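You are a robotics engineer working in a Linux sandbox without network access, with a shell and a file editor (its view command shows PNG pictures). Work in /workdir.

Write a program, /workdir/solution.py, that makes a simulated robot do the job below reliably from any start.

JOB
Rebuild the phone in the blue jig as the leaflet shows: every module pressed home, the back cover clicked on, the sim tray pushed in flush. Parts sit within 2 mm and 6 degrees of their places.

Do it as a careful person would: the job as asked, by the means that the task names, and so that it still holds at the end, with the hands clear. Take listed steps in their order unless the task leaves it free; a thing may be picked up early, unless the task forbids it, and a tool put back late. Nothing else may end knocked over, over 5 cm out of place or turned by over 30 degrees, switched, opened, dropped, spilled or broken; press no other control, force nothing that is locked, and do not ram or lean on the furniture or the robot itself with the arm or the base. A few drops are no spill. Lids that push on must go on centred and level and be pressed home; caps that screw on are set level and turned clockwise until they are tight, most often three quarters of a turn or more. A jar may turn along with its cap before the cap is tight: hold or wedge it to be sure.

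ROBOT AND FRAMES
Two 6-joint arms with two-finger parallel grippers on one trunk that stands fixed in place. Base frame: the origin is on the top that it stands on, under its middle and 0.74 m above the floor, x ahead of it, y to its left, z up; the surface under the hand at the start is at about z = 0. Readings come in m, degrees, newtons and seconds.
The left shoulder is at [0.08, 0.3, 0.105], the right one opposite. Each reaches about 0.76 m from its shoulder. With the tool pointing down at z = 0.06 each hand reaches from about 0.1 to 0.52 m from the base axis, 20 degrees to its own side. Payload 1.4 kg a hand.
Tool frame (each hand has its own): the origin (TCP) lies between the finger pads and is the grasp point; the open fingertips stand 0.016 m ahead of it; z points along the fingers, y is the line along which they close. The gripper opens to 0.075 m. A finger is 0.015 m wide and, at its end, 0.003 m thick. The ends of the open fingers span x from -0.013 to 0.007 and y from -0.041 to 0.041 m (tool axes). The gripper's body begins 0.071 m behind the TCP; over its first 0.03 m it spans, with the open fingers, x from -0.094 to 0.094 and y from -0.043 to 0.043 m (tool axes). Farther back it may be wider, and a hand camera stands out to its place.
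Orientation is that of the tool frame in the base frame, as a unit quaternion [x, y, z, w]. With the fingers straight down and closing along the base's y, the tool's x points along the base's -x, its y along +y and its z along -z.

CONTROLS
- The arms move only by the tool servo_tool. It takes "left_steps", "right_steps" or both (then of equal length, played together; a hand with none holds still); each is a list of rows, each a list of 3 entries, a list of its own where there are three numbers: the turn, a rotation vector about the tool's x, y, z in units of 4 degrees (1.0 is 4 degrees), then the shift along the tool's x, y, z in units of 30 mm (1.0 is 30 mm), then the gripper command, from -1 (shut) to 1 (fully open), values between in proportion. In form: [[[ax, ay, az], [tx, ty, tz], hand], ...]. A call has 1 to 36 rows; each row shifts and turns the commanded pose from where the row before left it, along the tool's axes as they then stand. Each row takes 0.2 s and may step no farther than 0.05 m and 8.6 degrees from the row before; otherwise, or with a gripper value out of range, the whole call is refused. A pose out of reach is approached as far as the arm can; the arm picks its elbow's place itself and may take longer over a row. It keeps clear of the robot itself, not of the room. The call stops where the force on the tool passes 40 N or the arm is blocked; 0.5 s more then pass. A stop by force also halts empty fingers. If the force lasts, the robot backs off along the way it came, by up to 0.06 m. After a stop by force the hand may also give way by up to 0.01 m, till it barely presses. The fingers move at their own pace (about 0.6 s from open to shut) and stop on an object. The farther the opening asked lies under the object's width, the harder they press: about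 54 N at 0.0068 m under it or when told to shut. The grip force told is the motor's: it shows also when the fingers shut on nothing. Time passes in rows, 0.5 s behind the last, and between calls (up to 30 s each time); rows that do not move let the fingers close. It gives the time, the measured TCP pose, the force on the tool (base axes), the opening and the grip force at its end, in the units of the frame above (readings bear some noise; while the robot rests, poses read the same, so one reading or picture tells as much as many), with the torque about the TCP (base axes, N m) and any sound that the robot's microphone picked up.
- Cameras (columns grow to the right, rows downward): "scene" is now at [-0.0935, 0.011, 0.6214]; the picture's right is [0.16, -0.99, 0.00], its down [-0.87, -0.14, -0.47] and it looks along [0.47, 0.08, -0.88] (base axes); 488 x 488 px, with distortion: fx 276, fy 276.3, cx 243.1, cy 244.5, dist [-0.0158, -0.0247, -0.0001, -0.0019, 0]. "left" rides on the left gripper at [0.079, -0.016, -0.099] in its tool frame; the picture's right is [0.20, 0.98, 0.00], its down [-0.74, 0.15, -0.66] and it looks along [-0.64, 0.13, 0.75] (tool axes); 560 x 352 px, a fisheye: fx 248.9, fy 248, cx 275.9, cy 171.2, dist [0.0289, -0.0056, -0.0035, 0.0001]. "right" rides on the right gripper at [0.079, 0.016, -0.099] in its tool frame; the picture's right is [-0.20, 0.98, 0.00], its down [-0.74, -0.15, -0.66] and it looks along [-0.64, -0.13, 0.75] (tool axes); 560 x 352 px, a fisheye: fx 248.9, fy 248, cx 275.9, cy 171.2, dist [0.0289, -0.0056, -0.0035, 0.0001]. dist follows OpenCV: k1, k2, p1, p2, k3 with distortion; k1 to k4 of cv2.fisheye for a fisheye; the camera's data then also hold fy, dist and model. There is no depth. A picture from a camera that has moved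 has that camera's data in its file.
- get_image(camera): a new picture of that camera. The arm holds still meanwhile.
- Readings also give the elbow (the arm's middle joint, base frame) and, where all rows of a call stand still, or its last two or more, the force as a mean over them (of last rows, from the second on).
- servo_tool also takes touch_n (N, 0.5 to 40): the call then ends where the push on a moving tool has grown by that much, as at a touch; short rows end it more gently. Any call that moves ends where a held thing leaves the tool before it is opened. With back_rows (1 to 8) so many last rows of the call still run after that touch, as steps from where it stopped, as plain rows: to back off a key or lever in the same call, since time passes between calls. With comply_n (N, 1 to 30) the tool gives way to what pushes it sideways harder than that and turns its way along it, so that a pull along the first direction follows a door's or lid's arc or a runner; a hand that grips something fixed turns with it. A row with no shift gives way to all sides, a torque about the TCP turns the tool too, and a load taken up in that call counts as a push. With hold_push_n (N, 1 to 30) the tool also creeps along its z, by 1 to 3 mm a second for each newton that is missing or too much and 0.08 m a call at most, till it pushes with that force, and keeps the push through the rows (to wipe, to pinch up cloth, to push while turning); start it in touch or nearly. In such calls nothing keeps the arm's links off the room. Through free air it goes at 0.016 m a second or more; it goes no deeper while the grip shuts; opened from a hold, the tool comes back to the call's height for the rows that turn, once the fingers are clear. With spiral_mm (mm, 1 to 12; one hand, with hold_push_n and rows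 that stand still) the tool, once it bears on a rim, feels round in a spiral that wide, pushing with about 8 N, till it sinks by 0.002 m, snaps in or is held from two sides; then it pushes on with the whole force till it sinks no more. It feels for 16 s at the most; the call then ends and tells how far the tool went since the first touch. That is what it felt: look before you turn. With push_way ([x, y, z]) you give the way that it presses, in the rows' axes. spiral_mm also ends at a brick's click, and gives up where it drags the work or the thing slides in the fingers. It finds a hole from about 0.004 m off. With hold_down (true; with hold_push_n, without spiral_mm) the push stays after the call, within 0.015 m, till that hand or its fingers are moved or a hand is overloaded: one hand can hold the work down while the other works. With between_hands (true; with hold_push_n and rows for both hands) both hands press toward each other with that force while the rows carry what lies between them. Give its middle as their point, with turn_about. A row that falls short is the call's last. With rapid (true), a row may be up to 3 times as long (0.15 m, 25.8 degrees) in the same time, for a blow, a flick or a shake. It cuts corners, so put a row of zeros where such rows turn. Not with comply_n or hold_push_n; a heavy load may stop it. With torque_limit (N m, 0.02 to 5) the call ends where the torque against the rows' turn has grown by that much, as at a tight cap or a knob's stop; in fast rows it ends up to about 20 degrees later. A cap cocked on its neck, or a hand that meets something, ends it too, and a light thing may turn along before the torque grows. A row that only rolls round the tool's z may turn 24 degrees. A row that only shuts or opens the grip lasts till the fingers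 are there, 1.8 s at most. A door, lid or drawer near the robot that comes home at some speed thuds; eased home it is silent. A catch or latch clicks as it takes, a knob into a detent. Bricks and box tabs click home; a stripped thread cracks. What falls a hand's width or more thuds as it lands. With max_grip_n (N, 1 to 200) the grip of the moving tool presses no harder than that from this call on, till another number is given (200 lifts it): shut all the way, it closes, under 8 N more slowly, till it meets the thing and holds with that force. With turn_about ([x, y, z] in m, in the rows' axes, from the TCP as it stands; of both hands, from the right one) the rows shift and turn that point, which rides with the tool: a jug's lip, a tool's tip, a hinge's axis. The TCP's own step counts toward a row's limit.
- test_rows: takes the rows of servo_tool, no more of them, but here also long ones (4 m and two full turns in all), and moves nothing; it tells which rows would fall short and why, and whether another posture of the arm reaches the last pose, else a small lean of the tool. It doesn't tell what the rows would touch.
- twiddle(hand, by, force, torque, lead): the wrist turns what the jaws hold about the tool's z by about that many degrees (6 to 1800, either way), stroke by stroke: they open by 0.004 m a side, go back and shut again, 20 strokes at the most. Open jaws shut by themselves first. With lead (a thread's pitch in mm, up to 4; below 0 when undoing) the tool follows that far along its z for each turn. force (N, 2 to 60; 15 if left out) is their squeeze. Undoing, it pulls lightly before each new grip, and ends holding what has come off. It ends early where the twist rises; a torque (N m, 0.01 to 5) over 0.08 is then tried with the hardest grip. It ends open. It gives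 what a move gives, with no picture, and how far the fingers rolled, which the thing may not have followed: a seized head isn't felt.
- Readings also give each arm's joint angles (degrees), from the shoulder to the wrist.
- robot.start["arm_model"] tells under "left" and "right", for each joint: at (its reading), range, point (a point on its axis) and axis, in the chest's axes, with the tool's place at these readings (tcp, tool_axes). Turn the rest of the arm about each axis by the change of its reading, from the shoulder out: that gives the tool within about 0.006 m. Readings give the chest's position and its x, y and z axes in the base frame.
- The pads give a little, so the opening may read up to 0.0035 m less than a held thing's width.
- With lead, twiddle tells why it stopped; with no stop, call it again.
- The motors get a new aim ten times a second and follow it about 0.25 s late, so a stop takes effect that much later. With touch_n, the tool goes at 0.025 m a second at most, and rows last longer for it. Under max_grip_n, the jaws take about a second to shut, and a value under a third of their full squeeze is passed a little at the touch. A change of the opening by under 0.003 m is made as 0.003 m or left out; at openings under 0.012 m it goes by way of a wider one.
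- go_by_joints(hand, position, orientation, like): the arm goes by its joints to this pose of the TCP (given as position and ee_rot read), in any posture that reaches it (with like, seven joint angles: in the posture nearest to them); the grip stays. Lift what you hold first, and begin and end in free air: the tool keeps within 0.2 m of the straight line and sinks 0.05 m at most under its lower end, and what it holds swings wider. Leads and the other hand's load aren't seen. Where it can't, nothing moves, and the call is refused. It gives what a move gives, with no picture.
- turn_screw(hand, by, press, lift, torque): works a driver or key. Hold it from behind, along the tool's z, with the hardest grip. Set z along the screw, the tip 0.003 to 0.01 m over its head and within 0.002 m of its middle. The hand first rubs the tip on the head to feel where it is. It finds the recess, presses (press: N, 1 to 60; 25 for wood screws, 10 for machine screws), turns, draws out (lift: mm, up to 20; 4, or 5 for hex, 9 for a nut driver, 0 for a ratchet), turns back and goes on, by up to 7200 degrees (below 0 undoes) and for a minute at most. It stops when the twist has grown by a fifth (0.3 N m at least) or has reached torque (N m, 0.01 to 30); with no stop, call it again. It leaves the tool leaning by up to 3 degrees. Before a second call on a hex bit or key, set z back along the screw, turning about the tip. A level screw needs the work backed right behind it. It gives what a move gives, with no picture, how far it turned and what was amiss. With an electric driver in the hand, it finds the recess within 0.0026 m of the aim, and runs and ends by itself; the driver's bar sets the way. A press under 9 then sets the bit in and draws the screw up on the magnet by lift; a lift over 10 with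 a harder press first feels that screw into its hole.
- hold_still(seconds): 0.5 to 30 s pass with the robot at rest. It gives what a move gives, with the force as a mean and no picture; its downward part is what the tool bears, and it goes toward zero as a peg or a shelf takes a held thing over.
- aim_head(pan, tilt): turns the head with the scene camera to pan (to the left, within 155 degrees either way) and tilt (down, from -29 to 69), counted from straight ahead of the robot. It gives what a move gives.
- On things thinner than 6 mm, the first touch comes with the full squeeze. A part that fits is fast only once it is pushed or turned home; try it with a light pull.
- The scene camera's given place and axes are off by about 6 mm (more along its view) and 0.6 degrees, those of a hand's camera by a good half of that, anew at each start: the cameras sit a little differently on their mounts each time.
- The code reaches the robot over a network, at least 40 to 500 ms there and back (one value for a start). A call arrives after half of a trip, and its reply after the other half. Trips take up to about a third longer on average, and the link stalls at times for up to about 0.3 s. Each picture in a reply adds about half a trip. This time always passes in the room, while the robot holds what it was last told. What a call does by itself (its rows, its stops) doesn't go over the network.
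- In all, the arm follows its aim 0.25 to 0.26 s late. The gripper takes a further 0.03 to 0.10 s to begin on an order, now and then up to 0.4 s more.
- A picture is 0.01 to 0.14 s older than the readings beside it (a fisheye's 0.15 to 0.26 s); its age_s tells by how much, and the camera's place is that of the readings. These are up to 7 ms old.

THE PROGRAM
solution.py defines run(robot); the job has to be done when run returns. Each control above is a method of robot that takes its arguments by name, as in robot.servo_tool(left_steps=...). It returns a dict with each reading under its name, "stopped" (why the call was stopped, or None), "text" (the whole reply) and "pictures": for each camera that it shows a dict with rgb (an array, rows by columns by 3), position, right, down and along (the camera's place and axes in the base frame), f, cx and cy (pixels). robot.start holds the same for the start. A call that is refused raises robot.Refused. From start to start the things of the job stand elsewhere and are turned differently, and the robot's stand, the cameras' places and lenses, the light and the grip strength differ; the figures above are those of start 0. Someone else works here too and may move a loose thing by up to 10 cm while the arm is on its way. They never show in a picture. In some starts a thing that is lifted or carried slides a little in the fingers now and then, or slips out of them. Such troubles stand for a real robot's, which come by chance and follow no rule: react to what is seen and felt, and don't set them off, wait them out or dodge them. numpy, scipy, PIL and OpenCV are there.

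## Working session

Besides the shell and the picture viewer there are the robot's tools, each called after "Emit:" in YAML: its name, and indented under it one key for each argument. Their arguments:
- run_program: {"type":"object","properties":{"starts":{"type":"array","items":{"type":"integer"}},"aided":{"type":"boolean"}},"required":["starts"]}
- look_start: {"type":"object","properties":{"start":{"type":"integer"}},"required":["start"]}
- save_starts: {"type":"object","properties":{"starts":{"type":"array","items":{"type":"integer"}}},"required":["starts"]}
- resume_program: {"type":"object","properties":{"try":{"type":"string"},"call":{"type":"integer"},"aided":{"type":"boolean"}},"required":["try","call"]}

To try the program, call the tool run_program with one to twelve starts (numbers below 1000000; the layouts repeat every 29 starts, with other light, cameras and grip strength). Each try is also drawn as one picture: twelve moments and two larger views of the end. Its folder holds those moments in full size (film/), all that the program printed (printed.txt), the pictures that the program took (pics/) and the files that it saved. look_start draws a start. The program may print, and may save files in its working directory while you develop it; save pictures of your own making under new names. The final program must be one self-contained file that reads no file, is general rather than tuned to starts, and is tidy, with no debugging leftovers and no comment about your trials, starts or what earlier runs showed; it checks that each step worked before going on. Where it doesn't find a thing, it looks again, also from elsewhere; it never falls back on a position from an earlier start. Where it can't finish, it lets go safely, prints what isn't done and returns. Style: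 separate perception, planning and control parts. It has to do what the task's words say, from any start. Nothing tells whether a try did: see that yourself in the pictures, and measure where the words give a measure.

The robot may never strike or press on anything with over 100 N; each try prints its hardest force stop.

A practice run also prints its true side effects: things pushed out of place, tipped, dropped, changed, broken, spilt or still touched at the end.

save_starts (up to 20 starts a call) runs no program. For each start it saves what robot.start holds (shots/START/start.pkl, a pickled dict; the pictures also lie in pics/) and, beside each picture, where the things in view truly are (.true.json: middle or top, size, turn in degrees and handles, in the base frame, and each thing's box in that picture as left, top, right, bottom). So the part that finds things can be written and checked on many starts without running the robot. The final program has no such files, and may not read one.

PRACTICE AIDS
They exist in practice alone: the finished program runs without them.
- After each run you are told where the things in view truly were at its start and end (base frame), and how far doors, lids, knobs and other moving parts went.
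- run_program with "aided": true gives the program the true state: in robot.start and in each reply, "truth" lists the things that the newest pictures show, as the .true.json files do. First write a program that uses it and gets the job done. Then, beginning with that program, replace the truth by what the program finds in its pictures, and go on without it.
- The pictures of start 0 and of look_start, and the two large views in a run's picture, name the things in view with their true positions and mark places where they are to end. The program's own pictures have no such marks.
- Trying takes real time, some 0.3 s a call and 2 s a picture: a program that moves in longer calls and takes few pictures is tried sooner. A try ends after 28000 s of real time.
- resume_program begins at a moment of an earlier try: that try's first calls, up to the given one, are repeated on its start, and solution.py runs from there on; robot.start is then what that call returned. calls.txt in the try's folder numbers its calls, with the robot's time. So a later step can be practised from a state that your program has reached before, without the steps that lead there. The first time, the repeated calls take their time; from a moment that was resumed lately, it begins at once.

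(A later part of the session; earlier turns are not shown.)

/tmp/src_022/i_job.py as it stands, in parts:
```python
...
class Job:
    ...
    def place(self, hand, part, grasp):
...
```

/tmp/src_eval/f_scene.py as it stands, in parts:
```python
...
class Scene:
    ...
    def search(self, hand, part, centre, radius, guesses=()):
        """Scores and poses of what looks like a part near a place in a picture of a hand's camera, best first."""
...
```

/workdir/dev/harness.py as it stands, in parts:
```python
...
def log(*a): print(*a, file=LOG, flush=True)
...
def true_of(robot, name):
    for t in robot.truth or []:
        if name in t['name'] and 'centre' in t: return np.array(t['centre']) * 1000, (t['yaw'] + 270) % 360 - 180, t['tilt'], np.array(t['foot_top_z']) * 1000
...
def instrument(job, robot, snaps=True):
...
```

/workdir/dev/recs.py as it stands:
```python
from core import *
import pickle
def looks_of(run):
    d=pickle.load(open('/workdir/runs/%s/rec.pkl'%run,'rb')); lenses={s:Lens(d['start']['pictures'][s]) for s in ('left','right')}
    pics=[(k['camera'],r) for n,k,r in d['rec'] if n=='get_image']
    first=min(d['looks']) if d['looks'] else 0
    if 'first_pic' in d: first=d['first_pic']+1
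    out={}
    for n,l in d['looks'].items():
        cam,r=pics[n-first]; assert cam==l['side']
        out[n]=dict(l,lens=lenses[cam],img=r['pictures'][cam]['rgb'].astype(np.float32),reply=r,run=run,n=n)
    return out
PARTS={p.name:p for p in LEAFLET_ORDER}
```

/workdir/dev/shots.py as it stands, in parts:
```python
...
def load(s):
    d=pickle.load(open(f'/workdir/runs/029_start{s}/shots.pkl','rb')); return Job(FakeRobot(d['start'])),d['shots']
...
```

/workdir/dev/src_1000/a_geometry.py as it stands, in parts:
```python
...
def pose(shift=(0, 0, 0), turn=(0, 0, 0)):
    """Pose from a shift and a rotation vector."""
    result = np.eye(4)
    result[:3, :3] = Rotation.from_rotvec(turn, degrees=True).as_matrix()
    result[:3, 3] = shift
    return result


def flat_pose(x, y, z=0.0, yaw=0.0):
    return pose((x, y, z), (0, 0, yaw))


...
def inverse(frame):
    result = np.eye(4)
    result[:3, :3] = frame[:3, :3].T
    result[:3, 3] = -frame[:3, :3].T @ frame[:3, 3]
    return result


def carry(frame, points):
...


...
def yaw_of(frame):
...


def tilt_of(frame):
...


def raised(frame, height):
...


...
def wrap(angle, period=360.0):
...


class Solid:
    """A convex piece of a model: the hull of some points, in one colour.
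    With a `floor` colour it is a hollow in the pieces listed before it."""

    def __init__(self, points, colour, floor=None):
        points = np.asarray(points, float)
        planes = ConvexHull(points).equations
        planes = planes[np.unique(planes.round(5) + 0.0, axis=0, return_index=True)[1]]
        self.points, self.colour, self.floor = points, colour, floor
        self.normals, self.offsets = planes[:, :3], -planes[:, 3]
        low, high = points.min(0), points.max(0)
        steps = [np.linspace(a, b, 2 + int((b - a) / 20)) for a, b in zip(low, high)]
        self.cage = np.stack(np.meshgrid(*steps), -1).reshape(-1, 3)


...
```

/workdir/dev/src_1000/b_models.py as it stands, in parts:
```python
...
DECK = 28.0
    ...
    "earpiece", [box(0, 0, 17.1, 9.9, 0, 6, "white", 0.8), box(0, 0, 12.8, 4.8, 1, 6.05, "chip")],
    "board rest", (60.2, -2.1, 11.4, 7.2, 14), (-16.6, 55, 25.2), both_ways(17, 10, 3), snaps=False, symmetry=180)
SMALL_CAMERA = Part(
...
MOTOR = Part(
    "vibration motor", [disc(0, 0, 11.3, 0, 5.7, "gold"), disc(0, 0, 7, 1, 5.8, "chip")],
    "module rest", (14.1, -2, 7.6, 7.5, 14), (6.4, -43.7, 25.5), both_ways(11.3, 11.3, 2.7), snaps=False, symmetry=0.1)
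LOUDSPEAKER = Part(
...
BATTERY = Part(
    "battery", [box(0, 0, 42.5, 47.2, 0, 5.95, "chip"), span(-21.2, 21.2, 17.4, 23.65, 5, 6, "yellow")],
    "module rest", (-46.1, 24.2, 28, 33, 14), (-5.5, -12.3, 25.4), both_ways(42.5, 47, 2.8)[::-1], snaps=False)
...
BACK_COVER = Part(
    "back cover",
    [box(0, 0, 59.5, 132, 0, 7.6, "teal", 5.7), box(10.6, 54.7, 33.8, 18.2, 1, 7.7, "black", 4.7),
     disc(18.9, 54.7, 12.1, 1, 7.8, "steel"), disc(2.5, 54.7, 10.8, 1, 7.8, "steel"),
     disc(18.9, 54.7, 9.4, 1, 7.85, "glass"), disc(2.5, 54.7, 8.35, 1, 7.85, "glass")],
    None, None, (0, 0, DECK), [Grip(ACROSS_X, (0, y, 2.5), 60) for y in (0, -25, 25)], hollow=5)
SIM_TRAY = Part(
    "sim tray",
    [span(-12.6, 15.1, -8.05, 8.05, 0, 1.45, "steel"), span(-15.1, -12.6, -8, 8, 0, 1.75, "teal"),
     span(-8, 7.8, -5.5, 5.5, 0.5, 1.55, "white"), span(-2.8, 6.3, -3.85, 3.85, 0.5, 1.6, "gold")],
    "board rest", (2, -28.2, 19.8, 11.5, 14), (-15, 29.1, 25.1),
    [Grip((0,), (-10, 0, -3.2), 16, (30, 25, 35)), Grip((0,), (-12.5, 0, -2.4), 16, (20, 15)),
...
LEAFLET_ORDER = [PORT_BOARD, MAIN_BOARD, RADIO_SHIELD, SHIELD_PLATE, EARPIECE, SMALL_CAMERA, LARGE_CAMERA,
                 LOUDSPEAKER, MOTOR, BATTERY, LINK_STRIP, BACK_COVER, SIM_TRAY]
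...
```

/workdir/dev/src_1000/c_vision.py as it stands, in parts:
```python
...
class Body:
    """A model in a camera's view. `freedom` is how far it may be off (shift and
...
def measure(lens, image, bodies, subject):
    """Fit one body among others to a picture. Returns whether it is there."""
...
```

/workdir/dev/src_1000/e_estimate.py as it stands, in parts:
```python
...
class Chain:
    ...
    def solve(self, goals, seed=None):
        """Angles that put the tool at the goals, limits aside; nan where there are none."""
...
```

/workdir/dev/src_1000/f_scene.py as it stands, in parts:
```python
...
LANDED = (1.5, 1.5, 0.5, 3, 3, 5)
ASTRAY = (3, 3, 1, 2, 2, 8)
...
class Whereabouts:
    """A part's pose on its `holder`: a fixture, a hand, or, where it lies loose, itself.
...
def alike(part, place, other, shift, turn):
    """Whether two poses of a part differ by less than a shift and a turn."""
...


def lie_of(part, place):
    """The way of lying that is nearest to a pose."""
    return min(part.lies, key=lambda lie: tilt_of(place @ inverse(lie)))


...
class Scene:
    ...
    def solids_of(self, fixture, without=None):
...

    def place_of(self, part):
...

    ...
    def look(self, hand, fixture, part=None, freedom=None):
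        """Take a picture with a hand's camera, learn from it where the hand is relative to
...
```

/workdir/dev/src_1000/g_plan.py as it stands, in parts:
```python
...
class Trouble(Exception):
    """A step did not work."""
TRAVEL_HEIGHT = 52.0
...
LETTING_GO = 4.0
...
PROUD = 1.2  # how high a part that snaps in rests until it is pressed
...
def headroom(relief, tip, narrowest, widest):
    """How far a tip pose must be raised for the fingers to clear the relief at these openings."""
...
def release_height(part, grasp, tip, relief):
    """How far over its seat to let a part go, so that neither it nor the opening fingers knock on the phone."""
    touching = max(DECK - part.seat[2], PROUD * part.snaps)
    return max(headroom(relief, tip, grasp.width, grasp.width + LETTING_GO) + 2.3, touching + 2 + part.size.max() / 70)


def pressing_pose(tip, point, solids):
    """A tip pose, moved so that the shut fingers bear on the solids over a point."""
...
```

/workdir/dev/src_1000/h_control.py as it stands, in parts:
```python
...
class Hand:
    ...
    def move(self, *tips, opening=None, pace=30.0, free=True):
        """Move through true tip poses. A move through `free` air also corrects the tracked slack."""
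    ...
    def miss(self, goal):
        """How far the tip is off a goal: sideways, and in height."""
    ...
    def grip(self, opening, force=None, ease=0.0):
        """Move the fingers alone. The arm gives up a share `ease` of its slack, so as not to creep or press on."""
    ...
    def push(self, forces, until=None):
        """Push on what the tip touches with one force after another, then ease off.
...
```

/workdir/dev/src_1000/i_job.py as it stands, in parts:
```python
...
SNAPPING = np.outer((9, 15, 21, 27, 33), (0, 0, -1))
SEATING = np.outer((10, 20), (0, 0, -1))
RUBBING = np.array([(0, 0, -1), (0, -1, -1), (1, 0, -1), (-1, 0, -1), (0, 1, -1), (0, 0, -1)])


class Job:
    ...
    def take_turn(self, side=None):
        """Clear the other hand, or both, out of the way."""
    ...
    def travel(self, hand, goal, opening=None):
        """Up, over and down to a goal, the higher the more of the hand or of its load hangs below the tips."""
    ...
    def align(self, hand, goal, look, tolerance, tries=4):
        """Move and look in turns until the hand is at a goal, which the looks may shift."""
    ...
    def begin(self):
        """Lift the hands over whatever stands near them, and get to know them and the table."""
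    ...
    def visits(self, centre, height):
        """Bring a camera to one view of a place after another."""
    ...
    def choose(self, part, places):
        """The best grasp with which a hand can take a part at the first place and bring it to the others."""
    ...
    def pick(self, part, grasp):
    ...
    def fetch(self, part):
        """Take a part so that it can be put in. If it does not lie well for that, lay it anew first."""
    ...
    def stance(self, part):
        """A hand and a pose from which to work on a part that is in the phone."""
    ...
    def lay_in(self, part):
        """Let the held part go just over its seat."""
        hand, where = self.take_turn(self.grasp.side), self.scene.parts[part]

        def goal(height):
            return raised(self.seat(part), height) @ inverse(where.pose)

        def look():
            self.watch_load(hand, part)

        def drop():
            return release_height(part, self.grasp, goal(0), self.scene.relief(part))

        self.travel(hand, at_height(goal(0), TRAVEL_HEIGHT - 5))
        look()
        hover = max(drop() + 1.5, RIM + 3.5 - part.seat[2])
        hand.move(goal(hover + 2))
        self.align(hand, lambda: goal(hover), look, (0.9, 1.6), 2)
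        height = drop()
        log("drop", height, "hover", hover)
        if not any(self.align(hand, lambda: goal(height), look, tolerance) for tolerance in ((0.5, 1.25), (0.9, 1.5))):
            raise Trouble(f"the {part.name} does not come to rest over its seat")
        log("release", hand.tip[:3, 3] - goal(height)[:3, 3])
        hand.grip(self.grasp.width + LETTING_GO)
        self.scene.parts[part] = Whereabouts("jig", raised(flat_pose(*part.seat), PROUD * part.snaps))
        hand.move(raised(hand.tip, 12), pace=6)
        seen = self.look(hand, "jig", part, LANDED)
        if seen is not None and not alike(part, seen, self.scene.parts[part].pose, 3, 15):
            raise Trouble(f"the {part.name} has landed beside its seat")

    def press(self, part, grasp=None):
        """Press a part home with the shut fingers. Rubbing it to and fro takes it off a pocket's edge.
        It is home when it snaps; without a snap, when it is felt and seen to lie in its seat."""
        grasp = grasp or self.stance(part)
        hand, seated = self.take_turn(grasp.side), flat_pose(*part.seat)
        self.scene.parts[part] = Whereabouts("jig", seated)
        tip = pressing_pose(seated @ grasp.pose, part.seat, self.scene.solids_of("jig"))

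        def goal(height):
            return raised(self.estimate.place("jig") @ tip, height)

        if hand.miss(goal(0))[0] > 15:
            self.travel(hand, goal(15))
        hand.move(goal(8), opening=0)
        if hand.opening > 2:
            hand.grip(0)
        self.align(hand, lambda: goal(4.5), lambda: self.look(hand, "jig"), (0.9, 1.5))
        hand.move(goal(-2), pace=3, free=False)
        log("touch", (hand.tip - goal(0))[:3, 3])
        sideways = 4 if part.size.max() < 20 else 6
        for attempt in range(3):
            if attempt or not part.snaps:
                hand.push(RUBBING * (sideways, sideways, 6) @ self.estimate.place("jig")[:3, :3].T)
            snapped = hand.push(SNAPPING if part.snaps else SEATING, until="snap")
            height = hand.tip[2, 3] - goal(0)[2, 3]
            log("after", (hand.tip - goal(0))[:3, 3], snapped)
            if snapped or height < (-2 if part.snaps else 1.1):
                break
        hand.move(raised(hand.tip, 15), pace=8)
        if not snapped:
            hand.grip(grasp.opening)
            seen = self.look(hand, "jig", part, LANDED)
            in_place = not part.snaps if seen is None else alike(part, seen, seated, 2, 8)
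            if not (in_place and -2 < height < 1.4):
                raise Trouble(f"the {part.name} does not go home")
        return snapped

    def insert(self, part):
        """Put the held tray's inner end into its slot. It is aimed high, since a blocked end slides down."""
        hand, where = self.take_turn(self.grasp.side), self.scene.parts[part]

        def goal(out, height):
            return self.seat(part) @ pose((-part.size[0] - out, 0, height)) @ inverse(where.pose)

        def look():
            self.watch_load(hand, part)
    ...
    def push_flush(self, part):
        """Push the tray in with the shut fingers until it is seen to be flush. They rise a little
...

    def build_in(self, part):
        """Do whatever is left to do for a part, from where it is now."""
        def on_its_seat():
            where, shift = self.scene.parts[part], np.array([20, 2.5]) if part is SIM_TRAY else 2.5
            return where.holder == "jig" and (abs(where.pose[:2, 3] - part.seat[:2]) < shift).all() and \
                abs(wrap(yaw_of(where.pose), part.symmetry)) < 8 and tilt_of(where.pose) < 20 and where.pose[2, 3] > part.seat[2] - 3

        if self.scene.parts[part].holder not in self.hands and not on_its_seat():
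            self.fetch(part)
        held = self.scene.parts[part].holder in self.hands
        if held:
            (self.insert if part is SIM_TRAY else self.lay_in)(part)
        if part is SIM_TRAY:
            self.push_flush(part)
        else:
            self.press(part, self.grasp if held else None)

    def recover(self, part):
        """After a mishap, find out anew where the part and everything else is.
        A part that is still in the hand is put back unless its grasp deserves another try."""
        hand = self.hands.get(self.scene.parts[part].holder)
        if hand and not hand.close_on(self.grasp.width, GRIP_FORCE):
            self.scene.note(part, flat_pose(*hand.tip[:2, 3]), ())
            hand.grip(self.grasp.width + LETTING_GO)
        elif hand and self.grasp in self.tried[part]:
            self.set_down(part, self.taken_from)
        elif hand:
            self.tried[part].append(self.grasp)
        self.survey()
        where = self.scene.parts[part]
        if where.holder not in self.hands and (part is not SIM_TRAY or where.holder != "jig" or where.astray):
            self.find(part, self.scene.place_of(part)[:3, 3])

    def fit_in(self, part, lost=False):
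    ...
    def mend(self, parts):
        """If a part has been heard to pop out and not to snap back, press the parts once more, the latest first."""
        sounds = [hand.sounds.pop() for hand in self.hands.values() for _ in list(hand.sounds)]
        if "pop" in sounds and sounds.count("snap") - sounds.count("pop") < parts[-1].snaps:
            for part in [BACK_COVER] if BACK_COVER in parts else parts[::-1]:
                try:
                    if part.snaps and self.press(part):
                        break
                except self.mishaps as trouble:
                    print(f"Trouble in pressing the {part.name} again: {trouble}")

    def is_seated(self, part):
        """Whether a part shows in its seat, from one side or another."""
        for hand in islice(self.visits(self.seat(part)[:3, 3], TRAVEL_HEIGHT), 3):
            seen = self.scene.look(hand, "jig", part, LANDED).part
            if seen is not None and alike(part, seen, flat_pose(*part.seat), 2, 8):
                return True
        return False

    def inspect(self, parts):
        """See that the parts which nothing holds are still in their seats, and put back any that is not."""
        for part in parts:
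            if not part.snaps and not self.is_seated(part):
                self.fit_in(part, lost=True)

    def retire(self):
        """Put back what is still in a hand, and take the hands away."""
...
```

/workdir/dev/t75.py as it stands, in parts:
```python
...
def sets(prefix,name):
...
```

```bash
cd /workdir && cat > dev/t78.py <<'EOF'
import sys,pickle,numpy as np,glob,re
for d in sorted(glob.glob('/workdir/runs/'+sys.argv[1]+'*')):
    r=pickle.load(open(d+'/rec.pkl','rb'))['rec']; txt=open(d+'/log.txt').read()
    for m in re.finditer(r'== @(\d+) press vibration[^\n]*\n(.*?)after ([^\n]*)',txt,re.S):
        a=int(m.group(1)); b=int(re.findall(r'#(\d+)',m.group(2))[-1]); out=[]
        for i in range(a-1,b+1):
            t=next((t for t in r[i][2].get('truth') or [] if 'motor' in t['name'] and 'centre' in t),None)
            if r[i][0]=='servo_tool': out.append('r%d:%s'%(len(next(v for k,v in r[i][1].items() if k.endswith('steps'))),t and t['tilt']))
        pre=re.findall(r'rel (\[[^]]*\])',txt[:m.start()])[-1]
        if out[0][-2:]!=':0': print(d[-2:],a,re.sub(' +',' ',pre),' '.join(out[-7:]),re.search(r'touch ([^\n]*)',m.group(2)).group(1),m.group(3))
EOF
python dev/t78.py 037; python dev/t78.py 036
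```

```text
87 217 [ 0.5 -1.3 0.3 -5.2 -3.2 -6.3] r4:12 r18:14 r5:15 r3:16 r3:16 r5:16 r3:16 [-0.16  0.51  0.48] [-2.15  4.42 -3.71] False
88 263 [ 3.1 -0.6 0.9 1.4 -11.9 -15.6] r3:11 r18:4 r5:1 r3:3 r3:3 r5:1 r3:0 [0.42 0.19 1.95] [-3.18  0.85  0.19] False
88 379 [ 0.9 1.4 0.2 3. -0.7 12.1] r3:18 r18:19 r5:18 r3:19 r3:20 r5:19 r3:17 [-1.95  0.54  1.11] [-2.32 -2.1   0.11] False
88 460 [-0. -2.6 0.3 -6.3 -0.4 -0.2] r4:14 r18:24 r5:80 r3:79 r3:79 r5:77 r3:36 [-0.19 -0.55  1.32] [-2.48  2.3  -3.82] False
89 215 [ 1.7 -0.2 0.6 -4.3 -7.1 0.9] r3:11 r18:11 r5:0 r3:0 r3:0 r5:0 r3:0 [-0.67  1.    1.44] [-2.85  1.14  0.  ] False
90 201 [ 1.3 -1. 0.3 -3.1 -5.3 -7.7] r3:4 r18:0 r5:0 r3:0 r3:0 r5:0 r3:0 [0.88 0.46 1.05] [-1.18  0.45 -0.04] False
90 255 [-0.9 -0.5 -0.1 -0.3 8.1 -9.9] r4:12 r18:12 r5:12 r3:12 r3:12 r5:12 r18:12 [-0.3   0.76  0.87] [-0.72  1.88  1.2 ] False
92 215 [ 1.8 -0.8 0.5 -1.5 -8. -5.5] r3:12 r18:0 r5:0 r3:0 r3:0 r5:0 r3:0 [0.44 1.01 1.52] [-1.46  1.9   1.06] False
92 622 [ 1.9 0.1 0.5 0.4 -7.7 -6.9] r4:4 r18:0 r5:0 r3:0 r3:0 r5:0 r3:0 [ 0.25 -0.85  1.54] [-1.4   0.42  0.32] False
93 253 [ 0.5 -1.6 0.3 -6.3 -2.4 -1. ] r4:12 r18:13 r5:13 r3:12 r3:12 r5:12 r3:12 [-0.42  0.16  1.22] [-1.13  1.29  0.76] False
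93 303 [ 1. -1.2 0.4 -4.3 -4.1 -6.3] r4:13 r18:12 r5:12 r3:12 r3:1 r5:0 r3:0 [-0.19  0.37  0.46] [-1.21  1.76 -0.4 ] False
93 520 [ 1.6 0.2 0.5 -2.7 -7.9 -8.1] r4:11 r18:1 r5:0 r3:1 r3:1 r5:0 r3:0 [0.62 0.14 1.23] [-1.77  1.3  -0.19] False
93 341 [ 0.7 -2. 0.3 -4.6 -2.5 -4. ] r4:14 r18:13 r5:13 r3:13 r3:13 r5:12 r3:12 [0.12 0.23 0.45] [-1.25  1.71  0.47] False
94 315 [-0.8 0. 0. -0.9 7.4 -0.1] r4:13 r18:13 r5:13 r3:13 r3:13 r5:13 r18:13 [ 0.36 -0.07  1.43] [1.18 0.52 2.46] False
94 354 [-1.3 0.2 0.2 -1.3 8.6 -5. ] r4:1 r18:0 r5:0 r3:1 r3:2 r5:0 r18:1 [-0.82 -0.17  1.45] [-1.63 -1.49  1.66] False
```

```bash
cd /workdir && for s in 87 88 89 92 93; do echo "-- $s"; sed -n '/OFFSET back/,$p' runs/037_start$s/log.txt | grep -A4 "^release" | grep -E "^L" | sed -e 's/.*| //' -e 's/  */ /g' | cut -c1-110; done; grep -c "^after" runs/03[1-6]*/log.txt | tr '\n' ' '; python - <<'EOF'
import glob,re
for f in sorted(glob.glob('/workdir/runs/0[23]*/log.txt')):
    t=open(f).read()
    for m in re.finditer(r'== @(\d+) press (\w+ ?\w*)[^\n]*\n(.*?)(?===|\Z)',t,re.S):
        a=re.findall(r'after ([^\n]*)',m.group(3))
        if len(a)>1 and not re.search('vibr|earp|batt',m.group(2)): print(f[14:-8],m.group(1),m.group(2),a)
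EOF
```

```text
-- 87
m0.83 e0.57 px6156 rel [-0.7 -0. 2.3 0.2 -0.6 -0.2] TRUE [218. 70. 33.] 0 tilt 0
m0.81 e0.59 px6191 rel [-0.5 0. 2.2 0.5 0.1 0.3] TRUE [218. 70. 33.] 0 tilt 0
m0.81 e0.58 px6155 rel [-0.8 0.4 2.1 0.4 0. 0.4] TRUE [218. 70. 33.] 1 tilt 0
m0.81 e0.57 px6160 rel [-0.4 0.4 2.1 0.4 0.1 0.5] TRUE [218. 70. 33.] 1 tilt 0
m0.83 e0.57 px6090 rel [-0.7 0.3 2.4 0.1 -0.8 0.1] TRUE [218. 70. 33.] 0 tilt 0
m0.81 e0.57 px6167 rel [-0.1 0.1 2. 0.4 0.1 0.3] TRUE [218. 70. 33.] 0 tilt 0
m0.82 e0.58 px6145 rel [-0.7 0.2 2.2 0.3 -0.5 0.1] TRUE [218. 70. 33.] 0 tilt 0
-- 88
m0.82 e0.56 px5752 rel [-0.8 0.5 1.9 0.5 0.2 -0.3] TRUE [318. 20. 33.] 0 tilt 0
m0.80 e0.54 px5565 rel [-0.7 -0.1 2. 0.6 -0.2 0.6] TRUE [318. 20. 33.] 1 tilt 0
m0.80 e0.54 px5601 rel [-0.7 0.2 1.7 0.9 -0. 0.6] TRUE [318. 20. 33.] 1 tilt 0
m0.82 e0.56 px5431 rel [-1.2 0.2 2. 0.4 -0.2 -0. ] TRUE [317. 20. 33.] 0 tilt 0
m0.81 e0.55 px5513 rel [-0.5 0. 2.3 0.5 0. -0.4] TRUE [318. 20. 33.] 0 tilt 0
m0.83 e0.55 px5562 rel [-0.5 -0. 2.5 0.5 -0.1 0.3] TRUE [318. 19. 33.] 0 tilt 0
m0.80 e0.54 px5511 rel [-0.8 -0.1 2. 0.5 -0.1 -0.2] TRUE [318. 20. 33.] 0 tilt 0
-- 89
m0.87 e0.51 px4819 rel [-0.2 -0.1 2.6 -0.4 -1.1 -0.4] TRUE [318. 20. 33.] 0 tilt 0
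m0.87 e0.57 px4810 rel [-0.5 0.1 2.9 -0.2 -1.1 -0. ] TRUE [317. 21. 33.] 0 tilt 0
m0.86 e0.55 px4801 rel [-0. 0.1 2.6 0.1 -1.3 0.1] TRUE [318. 21. 33.] 0 tilt 0
m0.87 e0.52 px4676 rel [-0.4 -0. 2.9 -0. -1.4 0.4] TRUE [318. 20. 33.] 0 tilt 0
m0.84 e0.53 px4580 rel [-0.3 -0.2 3.2 -0.5 -1.3 0.3] TRUE [318. 20. 33.] 0 tilt 0
m0.85 e0.59 px4581 rel [-0.6 -0.4 3.4 0. -1.3 0.4] TRUE [317. 20. 33.] 0 tilt 0
m0.87 e0.54 px4787 rel [-0.4 -0.1 2.7 -0.2 -1.2 0.2] TRUE [318. 20. 33.] 0 tilt 0
-- 92
m0.81 e0.48 px4609 rel [ 0.5 1.6 4.6 -0. -2.6 0.9] TRUE [318. 69. 33.] 1 tilt 0
-- 93
m0.80 e0.54 px5947 rel [-0.8 0.5 2.3 0.5 -0. 0.1] TRUE [267. 20. 33.] 0 tilt 0
m0.81 e0.56 px5874 rel [-0.6 0.3 2.1 0.3 -0.3 -0.3] TRUE [268. 20. 33.] 0 tilt 0
m0.81 e0.56 px5969 rel [0.4 0.3 2.3 0.4 0.5 0.3] TRUE [269. 20. 33.] 0 tilt 0
m0.80 e0.54 px5936 rel [-0.1 0.3 1.9 0.5 0. 0.3] TRUE [268. 20. 33.] 0 tilt 0
m0.79 e0.53 px5922 rel [-0.3 0.6 2.1 0.5 0.9 0. ] TRUE [268. 20. 33.] 0 tilt 0
m0.44 e0.20 px5957 rel [0.4 0.7 1.8 0.1 1.2 0.4] TRUE [268. 20. 33.] 0 tilt 0
m0.80 e0.56 px5915 rel [-0.4 -0.4 1.9 0.6 0.3 -0.6] TRUE [268. 19. 33.] -1 tilt 0
runs/031_start58/log.txt:3 runs/031_start60/log.txt:12 runs/031_start66/log.txt:13 runs/031_start69/log.txt:12 runs/031_start70/log.txt:12 runs/031_start72/log.txt:5 runs/031_start73/log.txt:12 runs/031_start74/log.txt:12 runs/031_start75/log.txt:12 runs/031_start76/log.txt:12 runs/031_start77/log.txt:18 runs/031_start91/log.txt:12 runs/032_start1/log.txt:2 runs/032_start3/log.txt:3 runs/032_start6/log.txt:2 runs/032_start7/log.txt:3 runs/033_start11/log.txt:3 runs/033_start16/log.txt:4 runs/033_start17/log.txt:4 runs/033_start6/log.txt:4 runs/034_start6/log.txt:0 runs/035_start48/log.txt:13 runs/035_start63/log.txt:12 runs/036_start103/log.txt:12 runs/036_start104/log.txt:12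 runs/036_start87/log.txt:12 runs/036_start88/log.txt:12 runs/036_start89/log.txt:12 runs/036_start90/log.txt:12 runs/036_start92/log.txt:12 runs/036_start93/log.txt:12 runs/036_start94/log.txt:17 runs/036_start95/log.txt:12 runs/036_start96/log.txt:12 runs/036_start97/log.txt:14 028_start40 176 radio shield ['[0.6  2.56 0.92] False', '[0.72 5.75 0.92] False', '[-2.69  8.31  0.22] False']
028_start40 235 radio shield ['[ 0.59 -1.67  1.08] False', '[ 1.25 -6.4   0.48] False', '[ 0.84 -5.41  0.64] False', '4 attempts']
028_start40 749 port board ['[ 0.39 -0.57  0.84] False', '[-0.01 -0.73  1.12] False', '[ 0.19 -0.86  1.03] False']
028_start40 792 radio shield ['[-0.06 -0.02  0.68] False', '[-0.05 -0.59  0.51] False', '[ 0.39 -0.59  0.71] False']
031_start77 507 port board ['[-0.15 -0.52 -0.77] False', '[-1.38  0.51 -0.72] False', '[-0.9   0.5  -0.58] False']
035_start48 894 large camera ['[ 0.37 -0.82  2.21] False', '[ 0.66 -1.21  2.02] False', '[ 0.67 -1.21  1.93] False']
036_start97 62 main board ['[-0.66 -0.65 -0.41] False', '[-0.32  0.58 -0.73] False', '[-0.54 -0.32 -0.86] False']
```

```bash
cd /workdir && cat > dev/t79.py <<'EOF'
from t75 import *
part=next(p for p in LEAFLET_ORDER if sys.argv[2] in p.name)
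def ray_of(l,fr):
    seat=l['anchor']@flat_pose(*part.seat); B=[Body(l['S'],l['anchor']),l['mask']]
    sub=Body(part.solids,seat,fr); ok=measure(l['lens'],l['img'],B+[sub],sub)
    eye=inverse(seat)[:3,3]; p=carry(inverse(seat)@sub.pose,(0,0,part.top))
    return p,(p-eye)/np.linalg.norm(p-eye),ok
def meet(rays):
    A=[np.eye(3)-np.outer(d,d) for p,d,_ in rays]
    return np.linalg.solve(sum(A),sum(a@p for a,(p,d,_) in zip(A,rays)))-(0,0,part.top)
for tag,tilt,ls in sets(sys.argv[1],part.name):
    if len(sys.argv)>3 and tilt==0 and hash(tag)%3: continue
    txt=''
    for fr in (ASTRAY,LANDED):
        R=[ray_of(l,fr) for l in ls]
        txt+=' '.join('%5.2f'%meet(R[:n])[2] for n in (2,3,4))+' xy%5.1f%5.1f ok%d| '%(*meet(R)[:2],sum(r[2] for r in R))
    print('%-7s'%tag,'%2d'%tilt,txt,flush=True)
EOF
cd dev; export OMP_NUM_THREADS=1; python t79.py 037 earp & python t79.py 037 motor > /tmp/m.txt; wait; cat /tmp/m.txt
```

```text
87:27    0 -0.10  0.17  0.17 xy -0.3 -0.2 ok4| -0.16  0.14  0.15 xy -0.3 -0.2 ok4| 
88:28    0  0.55  0.18  0.21 xy -0.2 -0.1 ok4|  0.54  0.15  0.15 xy -0.2 -0.1 ok4| 
89:27    0  0.54  0.18  0.19 xy -0.2  0.2 ok4|  0.50  0.16  0.17 xy -0.2  0.2 ok4| 
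90:29    0  0.64  0.45  0.31 xy -0.3 -0.3 ok4|  0.64  0.43  0.33 xy -0.3 -0.2 ok4| 
92:31    0 -0.05  0.15  0.03 xy -0.1  0.1 ok4| -0.03  0.14  0.00 xy -0.1  0.1 ok4| 
93:27    0  0.05  0.18  0.21 xy -0.3 -0.2 ok4|  0.05  0.16  0.19 xy -0.3 -0.2 ok4| 
87:49   16  1.06  1.22  0.97 xy  0.3 -2.9 ok4|  2.14  1.74  1.00 xy  0.2 -0.7 ok0| 
88:50    0 -0.27 -0.35 -0.36 xy -0.3 -0.1 ok3| -0.26 -0.33 -0.34 xy -0.3 -0.1 ok4| 
88:65    0 -0.11 -0.16 -0.16 xy -0.3  0.2 ok4| -0.13 -0.16 -0.16 xy -0.3  0.2 ok4| 
88:79    0  0.01 -0.13 -0.12 xy -0.3  0.1 ok3| -0.01 -0.12 -0.12 xy -0.3  0.1 ok4| 
88:92   17  0.81  1.00  1.11 xy  0.1  1.3 ok4|  0.89  1.08  1.28 xy -0.0  1.2 ok4| 
88:109  36  1.15  1.75  1.75 xy  0.4 -4.2 ok4| -2.71  0.20 -0.13 xy -0.0 -0.6 ok0| 
89:48    0 -0.22 -0.16 -0.20 xy -0.2  0.3 ok4| -0.25 -0.19 -0.23 xy -0.2  0.3 ok4| 
89:61    0 -0.19 -0.11 -0.16 xy -0.3  0.1 ok4| -0.20 -0.11 -0.17 xy -0.3  0.1 ok4| 
89:75    0 -0.26 -0.23 -0.19 xy  0.1 -0.4 ok4| -0.27 -0.21 -0.17 xy  0.1 -0.4 ok4| 
89:91    0 -0.25 -0.14 -0.15 xy -0.3  0.5 ok4| -0.28 -0.17 -0.18 xy -0.3  0.5 ok4| 
89:107   0 -0.21 -0.20 -0.22 xy -0.5  0.5 ok4| -0.21 -0.14 -0.18 xy -0.5  0.5 ok4| 
89:120   0 -0.28 -0.26 -0.28 xy -0.4 -0.4 ok4| -0.36 -0.29 -0.27 xy -0.4 -0.4 ok4| 
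90:49    0 -0.11 -0.17 -0.14 xy -0.3 -0.4 ok4| -0.08 -0.13 -0.09 xy -0.3 -0.4 ok4| 
90:65   12  0.55  0.65  0.58 xy -0.4  0.4 ok4|  0.55  0.63  0.59 xy -0.4  0.4 ok4| 
90:78    0 -0.44 -0.44 -0.38 xy -0.4 -0.2 ok4| -0.43 -0.43 -0.34 xy -0.4 -0.2 ok4| 
90:91    0 -0.19 -0.18 -0.15 xy -0.5  0.2 ok4| -0.19 -0.17 -0.13 xy -0.5  0.2 ok4| 
90:104   0  0.15  0.06 -0.03 xy -0.4  0.7 ok4|  0.27  0.17  0.04 xy -0.4  0.7 ok4| 
90:118   0 -0.45 -0.39 -0.33 xy -0.4 -0.1 ok4| -0.45 -0.38 -0.30 xy -0.4 -0.1 ok4| 
92:52    0 -0.21 -0.26 -0.26 xy -0.1 -0.5 ok4| -0.19 -0.25 -0.22 xy -0.1 -0.4 ok4| 
92:70    0 -0.09 -0.23 -0.32 xy -0.3 -0.0 ok4| -0.07 -0.21 -0.29 xy -0.3 -0.0 ok4| 
92:86    0 -0.28 -0.18 -0.18 xy -0.1  0.0 ok4| -0.27 -0.18 -0.19 xy -0.1  0.0 ok4| 
92:100   0 -0.09 -0.16 -0.22 xy -0.3  0.3 ok4| -0.13 -0.21 -0.26 xy -0.3  0.3 ok4| 
92:116   0 -0.43 -0.34 -0.35 xy -0.4 -0.6 ok4| -0.42 -0.36 -0.35 xy -0.4 -0.6 ok4| 
92:136   0 -0.28 -0.25 -0.30 xy  0.4 -0.1 ok4| -0.29 -0.28 -0.32 xy  0.4 -0.2 ok4| 
93:46    0  0.11 -0.18 -0.20 xy -0.3 -0.1 ok4|  0.06 -0.20 -0.21 xy -0.3 -0.1 ok4| 
93:61   12  0.88  0.58  0.55 xy -0.2 -0.5 ok4|  0.85  0.55  0.53 xy -0.2 -0.4 ok4| 
93:75    0 -0.01 -0.22 -0.20 xy -0.0  0.2 ok4| -0.03 -0.25 -0.20 xy -0.0  0.1 ok4| 
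93:89    0  0.02 -0.39 -0.39 xy -0.2 -0.3 ok4|  0.03 -0.30 -0.30 xy -0.2 -0.3 ok4| 
93:108   0 -0.01 -0.10 -0.06 xy -0.1  0.7 ok4|  0.01 -0.14 -0.11 xy -0.1  0.6 ok4| 
93:123   0 -0.22 -0.28 -0.24 xy -0.5  0.7 ok4| -0.16 -0.27 -0.23 xy -0.5  0.7 ok4| 
```

```bash
cd /workdir && cp -r src dev/src_1100 && python - <<'EOF'
import re
def sub(path, old, new):
    t=open(path).read(); assert t.count(old)==1,(path,old,t.count(old)); open(path,'w').write(t.replace(old,new))
sub('src/b_models.py','(-16.6, 55, 25.2), both_ways','(-16.6, 55, 25.4), both_ways')
sub('src/b_models.py','(6.4, -43.7, 25.5), both_ways','(6.4, -43.7, 25.3), both_ways')
sub('src/a_geometry.py','''class Solid:
''','''def meeting_point(lines):
    """The point that is nearest to some lines, each given by two of its points."""
    across = [np.eye(3) - np.outer(a - b, a - b) / ((a - b) @ (a - b)) for a, b in lines]
    return np.linalg.solve(sum(across), sum(matrix @ a for matrix, (a, _) in zip(across, lines)))


class Solid:
''')
sub('src/f_scene.py','''def lie_of(part, place):
''','''def near_seat(part, where):
    """Whether a part lies so near its seat that pushing it is all that is left to do."""
    shift = (20, 3) if part is SIM_TRAY else 3
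    return (where.holder == "jig" and (abs(where.pose[:2, 3] - part.seat[:2]) < shift).all() and tilt_of(where.pose) < 20
            and abs(wrap(yaw_of(where.pose), part.symmetry)) < 8 and where.pose[2, 3] > part.seat[2] - 3)


def lie_of(part, place):
''')
sub('src/g_plan.py','''    """How far over its seat to let a part go, so that neither it nor the opening fingers knock on the phone."""
    touching = max(DECK - part.seat[2], PROUD * part.snaps)
    return max(headroom(relief, tip, grasp.width, grasp.width + LETTING_GO) + 2.3, touching + 2 + part.size.max() / 70)
''','''    """How far over its seat to let a part go, so that neither it nor the opening fingers knock on the phone.
    The cover gets the most room, since what a knock shifts under it cannot be seen."""
    touching = max(DECK - part.seat[2], PROUD * part.snaps)
    room = 6.5 if part is BACK_COVER else 2 + part.size.max() / 70
    return max(headroom(relief, tip, grasp.width, grasp.width + LETTING_GO) + 2.3, touching + room)
''')
t=open('src/i_job.py').read()
a=t.index('        seen = self.look(hand, "jig", part, LANDED)\n        if seen is not None and not alike(part, seen, self.scene.parts[part].pose, 3, 15)')
b=t.index('    def insert(self, part):')
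t=t[:a]+'''        seen = self.look(hand, "jig", part, LANDED)
        if seen is not None and not near_seat(part, Whereabouts("jig", seen)):
            raise Trouble(f"the {part.name} has landed beside its seat")

    def bear_on(self, part, grasp, forces, spot=(0, 0)):
        """Push on a spot of a part in the phone with the shut fingers, with one force
        after another. Returns whether the part has snapped in."""
        hand, seated = self.take_turn(grasp.side), flat_pose(*part.seat)
        self.scene.parts[part] = Whereabouts("jig", seated)
        tip = pressing_pose(seated @ grasp.pose, np.add(part.seat[:2], spot), self.scene.solids_of("jig"))

        def goal(height):
            return raised(self.estimate.place("jig") @ tip, height)

        if hand.miss(goal(0))[0] > 15:
            self.travel(hand, goal(15))
        hand.move(goal(8), opening=0)
        if hand.opening > 2:
            hand.grip(0)
        self.align(hand, lambda: goal(5), lambda: self.look(hand, "jig"), (0.9, 1.5))
        hand.move(goal(-2), pace=3, free=False)
        log("touch", (hand.tip - goal(0))[:3, 3])
        snapped = hand.push(forces @ self.estimate.place("jig")[:3, :3].T, until="snap")
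        log("after", (hand.tip - goal(0))[:3, 3], snapped)
        hand.move(raised(hand.tip, 15), pace=8)
        return snapped

    def ease_in(self, part, grasp):
        """Take a part off its pocket's edge: stroke it inward from each side. Returns whether it has snapped in."""
        reach = np.minimum(part.size[:2] / 2 - 1.8, 12)
        return any(self.bear_on(part, grasp, np.array([(0, 0, -8), (*-4 * side, -8)]), side * reach)
                   for side in np.array([(0, -1), (-1, 0), (0, 1), (1, 0)]))

    def lies_home(self, part):
        """Whether a part is seen down in its seat. It takes several views to tell how high its top is."""
        top, lines = (0, 0, part.top), []
        self.scene.parts[part] = Whereabouts("jig", flat_pose(*part.seat))
        for hand in islice(self.visits(self.seat(part)[:3, 3], TRAVEL_HEIGHT), 5):
            seen = self.scene.look(hand, "jig", part, ASTRAY).part
            if seen is not None and near_seat(part, Whereabouts("jig", seen)):
                lines.append(((inverse(self.estimate.place("jig")) @ hand.camera)[:3, 3], carry(seen, top)))
            if len(lines) == 3:
                break
        off = meeting_point(lines) - part.seat - top if len(lines) > 1 else None
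        log("HOME", part.name, len(lines), off, true_of(self.robot, part.name))
        return off is not None and (abs(off) < (1.6, 1.6, 0.55)).all()

    def press(self, part, grasp):
        """Press a part until it is heard to snap in or seen to lie in its seat. Returns whether it is home."""
        for attempt in range(3):
            if attempt and self.ease_in(part, grasp):
                return True
            if self.bear_on(part, grasp, SNAPPING if part.snaps else SEATING) or self.lies_home(part):
                return True
        return False

'''+t[b:]
a=t.index('    def build_in(self, part):'); b=t.index('    def recover(self, part):')
t=t[:a]+'''    def build_in(self, part):
        """Do whatever is left to do for a part, from where it is now."""
        where = self.scene.parts[part]
        if where.holder not in self.hands and not near_seat(part, where):
            self.fetch(part)
        held = self.scene.parts[part].holder in self.hands
        if held:
            (self.insert if part is SIM_TRAY else self.lay_in)(part)
        if part is SIM_TRAY:
            self.push_flush(part)
        elif not self.press(part, self.grasp if held else self.stance(part)):
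            if not part.snaps:
                self.pick(part, self.stance(part))
            raise Trouble(f"the {part.name} does not go home")

'''+t[b:]
a=t.index('    def is_seated(self, part):'); b=t.index('    def inspect(self, parts):')
t=t[:a]+t[b:]
t=t.replace('not self.is_seated(part)','not self.lies_home(part)').replace('if part.snaps and self.press(part):','if part.snaps and self.bear_on(part, self.stance(part), SNAPPING):')
t=t.replace('RUBBING = np.array([(0, 0, -1), (0, -1, -1), (1, 0, -1), (-1, 0, -1), (0, 1, -1), (0, 0, -1)])\n','')
t=t.replace('''                self.pick(part, self.stance(part))
            raise Trouble(f"the {part.name} does not go home")''','''                self.take_out(part)
            raise Trouble(f"the {part.name} does not go home")''')
t=t.replace('''    def insert(self, part):''','''    def take_out(self, part):
        """Take a part that is stuck in its pocket, if the fingers get at it, so that it can be laid in anew."""
        self.scene.parts[part] = Whereabouts("jig", raised(flat_pose(*part.seat), 0.5))
        grasp = self.choose(part, [self.scene.place_of(part)])
        if grasp:
            self.pick(part, grasp)

    def insert(self, part):''')
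open('src/i_job.py','w').write(t)
EOF
cat > dev/exp20.py <<'EOF'
def main(robot):
    """full job, with a home check after each part; no-snap parts are let go off-centre, several times"""
    job = Job(robot); instrument(job, robot, False); job.begin()
    rng = np.random.default_rng(int(robot.start['pictures']['scene']['rgb'].sum()))
    seat0, lay0 = job.seat, job.lay_in
    def lay(part):
        size = 0 if part.snaps else rng.uniform(1.1, 1.6)
        a = rng.uniform(0, 2 * np.pi); off = flat_pose(size * np.cos(a), size * np.sin(a))
        job.seat = lambda p: seat0(p) @ off
        log('OFFSET', part.name, off[:2, 3])
        try: lay0(part)
        finally: job.seat = seat0; log('LANDED', part.name, true_of(robot, part.name))
    job.lay_in = lay
    try:
        for i, part in enumerate(LEAFLET_ORDER[:-1]):
            job.fit_in(part)
            if part.snaps: job.lies_home(part)
            for _ in range({MOTOR: 4, BATTERY: 2}.get(part, 0)):
                try: job.take_out(part); job.fit_in(part)
                except Trouble as t: log('TROUBLE', t); job.fit_in(part, lost=True)
            log('RESULT', part.name, true_of(robot, part.name))
    except (Trouble, robot.Refused) as t:
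        log('STOPPED', t); print('STOPPED', t)
    job.retire()
EOF
./build.sh exp20; cat dev/mock.py | head -50
```

```text
"""Crude offline stand-in for the robot: perfect arms, my own renderer, no contact. usage: mock.py START [fast]"""
import sys, os, pickle, runpy, copy
import numpy as np
os.makedirs('/tmp/mock', exist_ok=True); os.chdir('/tmp/mock')
G = runpy.run_path('/workdir/solution.py'); G = G['run'].__globals__; globals().update({k: v for k, v in G.items() if not k.startswith('__')})
class Mock:
    class Refused(Exception): pass
    def __init__(s, n):
        s.start = st = pickle.load(open(f'/workdir/shots/{n}/start.pkl', 'rb')); lay = pickle.load(open('/workdir/dev/layouts.pkl', 'rb'))
        s.fix = {f: flat_pose(*lay[n, f][:2], 0, lay[n, f][2]) for f in FIXTURES}
        s.parts = {p: s.fix[p.rest] @ flat_pose(*p.post[:2], POST_TOP) for p in LEAFLET_ORDER if p.rest}
        c = [v for k, v in lay.items() if k[0] == n and 'cover' in k[1]][0]; s.parts[BACK_COVER] = flat_pose(c[0], c[1], 0, c[2])
        s.ch = {h: Chain(st['arm_model'][h], st['chest position']) for h in ('left', 'right')}; s.T = {}; s.C = {}; s.link = {}; s.q = {}; s.op = {}; s.held = {}; s.lens = {}; s.mount = {}; s.clock = 0
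        for h in s.ch:
            T = np.eye(4); T[:3, :3] = Rotation.from_quat(st[h + '_ee_rot']).as_matrix(); T[:3, 3] = np.array(st[h + '_position']) * 1000
            s.T[h] = T; s.C[h] = T; s.q[h] = s.ch[h].solve(T); s.link[h] = s.q[h].copy(); s.op[h] = 75; s.held[h] = None; s.lens[h] = Lens(st['pictures'][h])
            s.mount[h] = inverse(camera_pose(st['pictures'][h])) @ T @ TIP_IN_TOOL
            st['pictures'][h] = s.get_image(h)['pictures'][h]
    def reply(s, stopped=None, text=''):
        r = dict(stopped=stopped, text=text, clock=s.clock, heard='snap')
        for h in s.ch:
            q = np.zeros(7); q[s.ch[h].used] = s.q[h]
            r.update({h + '_position': s.T[h][:3, 3] / 1000, h + '_ee_rot': Rotation.from_matrix(s.T[h][:3, :3]).as_quat(), h + '_opening': s.op[h] / 1000, h + '_force': [0, 0, 0], h + '_grip_force': 0, h + '_joint angles': q})
        return r
    def servo_tool(s, **k):
        h = 'left' if 'left_steps' in k else 'right'; rows = k[h + '_steps']; assert 1 <= len(rows) <= 36; s.clock += 0.8
        for turn, shift, g in rows:
            assert np.linalg.norm(turn) * 4 <= 8.6 and np.linalg.norm(shift) * 30 <= 50, (turn, shift)
            T = s.C[h] @ pose(np.array(shift) * 30, np.array(turn) * 4); q = s.ch[h].solve(T, s.q[h]); s.clock += 0.2
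            if s.ch[h].room(q) < 0: print('OUT OF REACH', h, q); s.C[h] = s.T[h]; return s.reply(text='out of reach')
            tip = T @ TIP_IN_TOOL
            if 'touch_n' in k and tip[2, 3] < 31: s.C[h] = s.T[h]; return s.reply('touch', 'heard a click')
            s.C[h], want = T, (g + 1) * 37.5; b = np.array([.11, .3, .15, .1, .07, .08])
            s.q[h] = s.q[h].clip(q - b, q + b); s.link[h] = np.r_[np.clip(s.link[h][0], s.q[h][0] - .13, s.q[h][0] + .13), s.q[h][1:]]
            s.T[h] = s.ch[h].forward(s.q[h]); tip = s.ch[h].forward(s.link[h]) @ TIP_IN_TOOL
            if s.held[h] is None and want < s.op[h] - 1:
                for p, P in s.parts.items():
                    for axis, point, w in p.grips:
                        if np.linalg.norm(carry(inverse(P), tip[:3, 3]) - point) < 3 and want < w <= s.op[h] and abs(tip[:3, 1] @ P[:3, 'xy'.index(axis)]) > 0.9: s.held[h] = p, inverse(tip) @ P, w
            if s.held[h] and want > s.held[h][2]:
                p = s.held[h][0]; s.held[h] = None; rel = inverse(s.fix['jig']) @ s.parts[p]
                if np.linalg.norm(rel[:2, 3] - p.seat[:2]) < 3: s.parts[p] = s.fix['jig'] @ flat_pose(*p.seat)
            s.op[h] = s.held[h][2] if s.held[h] else want
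            if s.held[h]: s.parts[s.held[h][0]] = tip @ s.held[h][1]
        return s.reply()
    def test_rows(s, **k): return dict(text='every row is in reach', stopped=None)
    def get_image(s, camera):
        if camera == 'scene': return dict(pictures=dict(scene=s.start['pictures']['scene']), text='')
        V = s.mount[camera] @ inverse(s.ch[camera].forward(s.link[camera]) @ TIP_IN_TOOL); L = s.lens[camera]
        B = [Body(FIXTURES[f], V @ P) for f, P in s.fix.items()] + [Body(p.solids, V @ P) for p, P in s.parts.items()]
```

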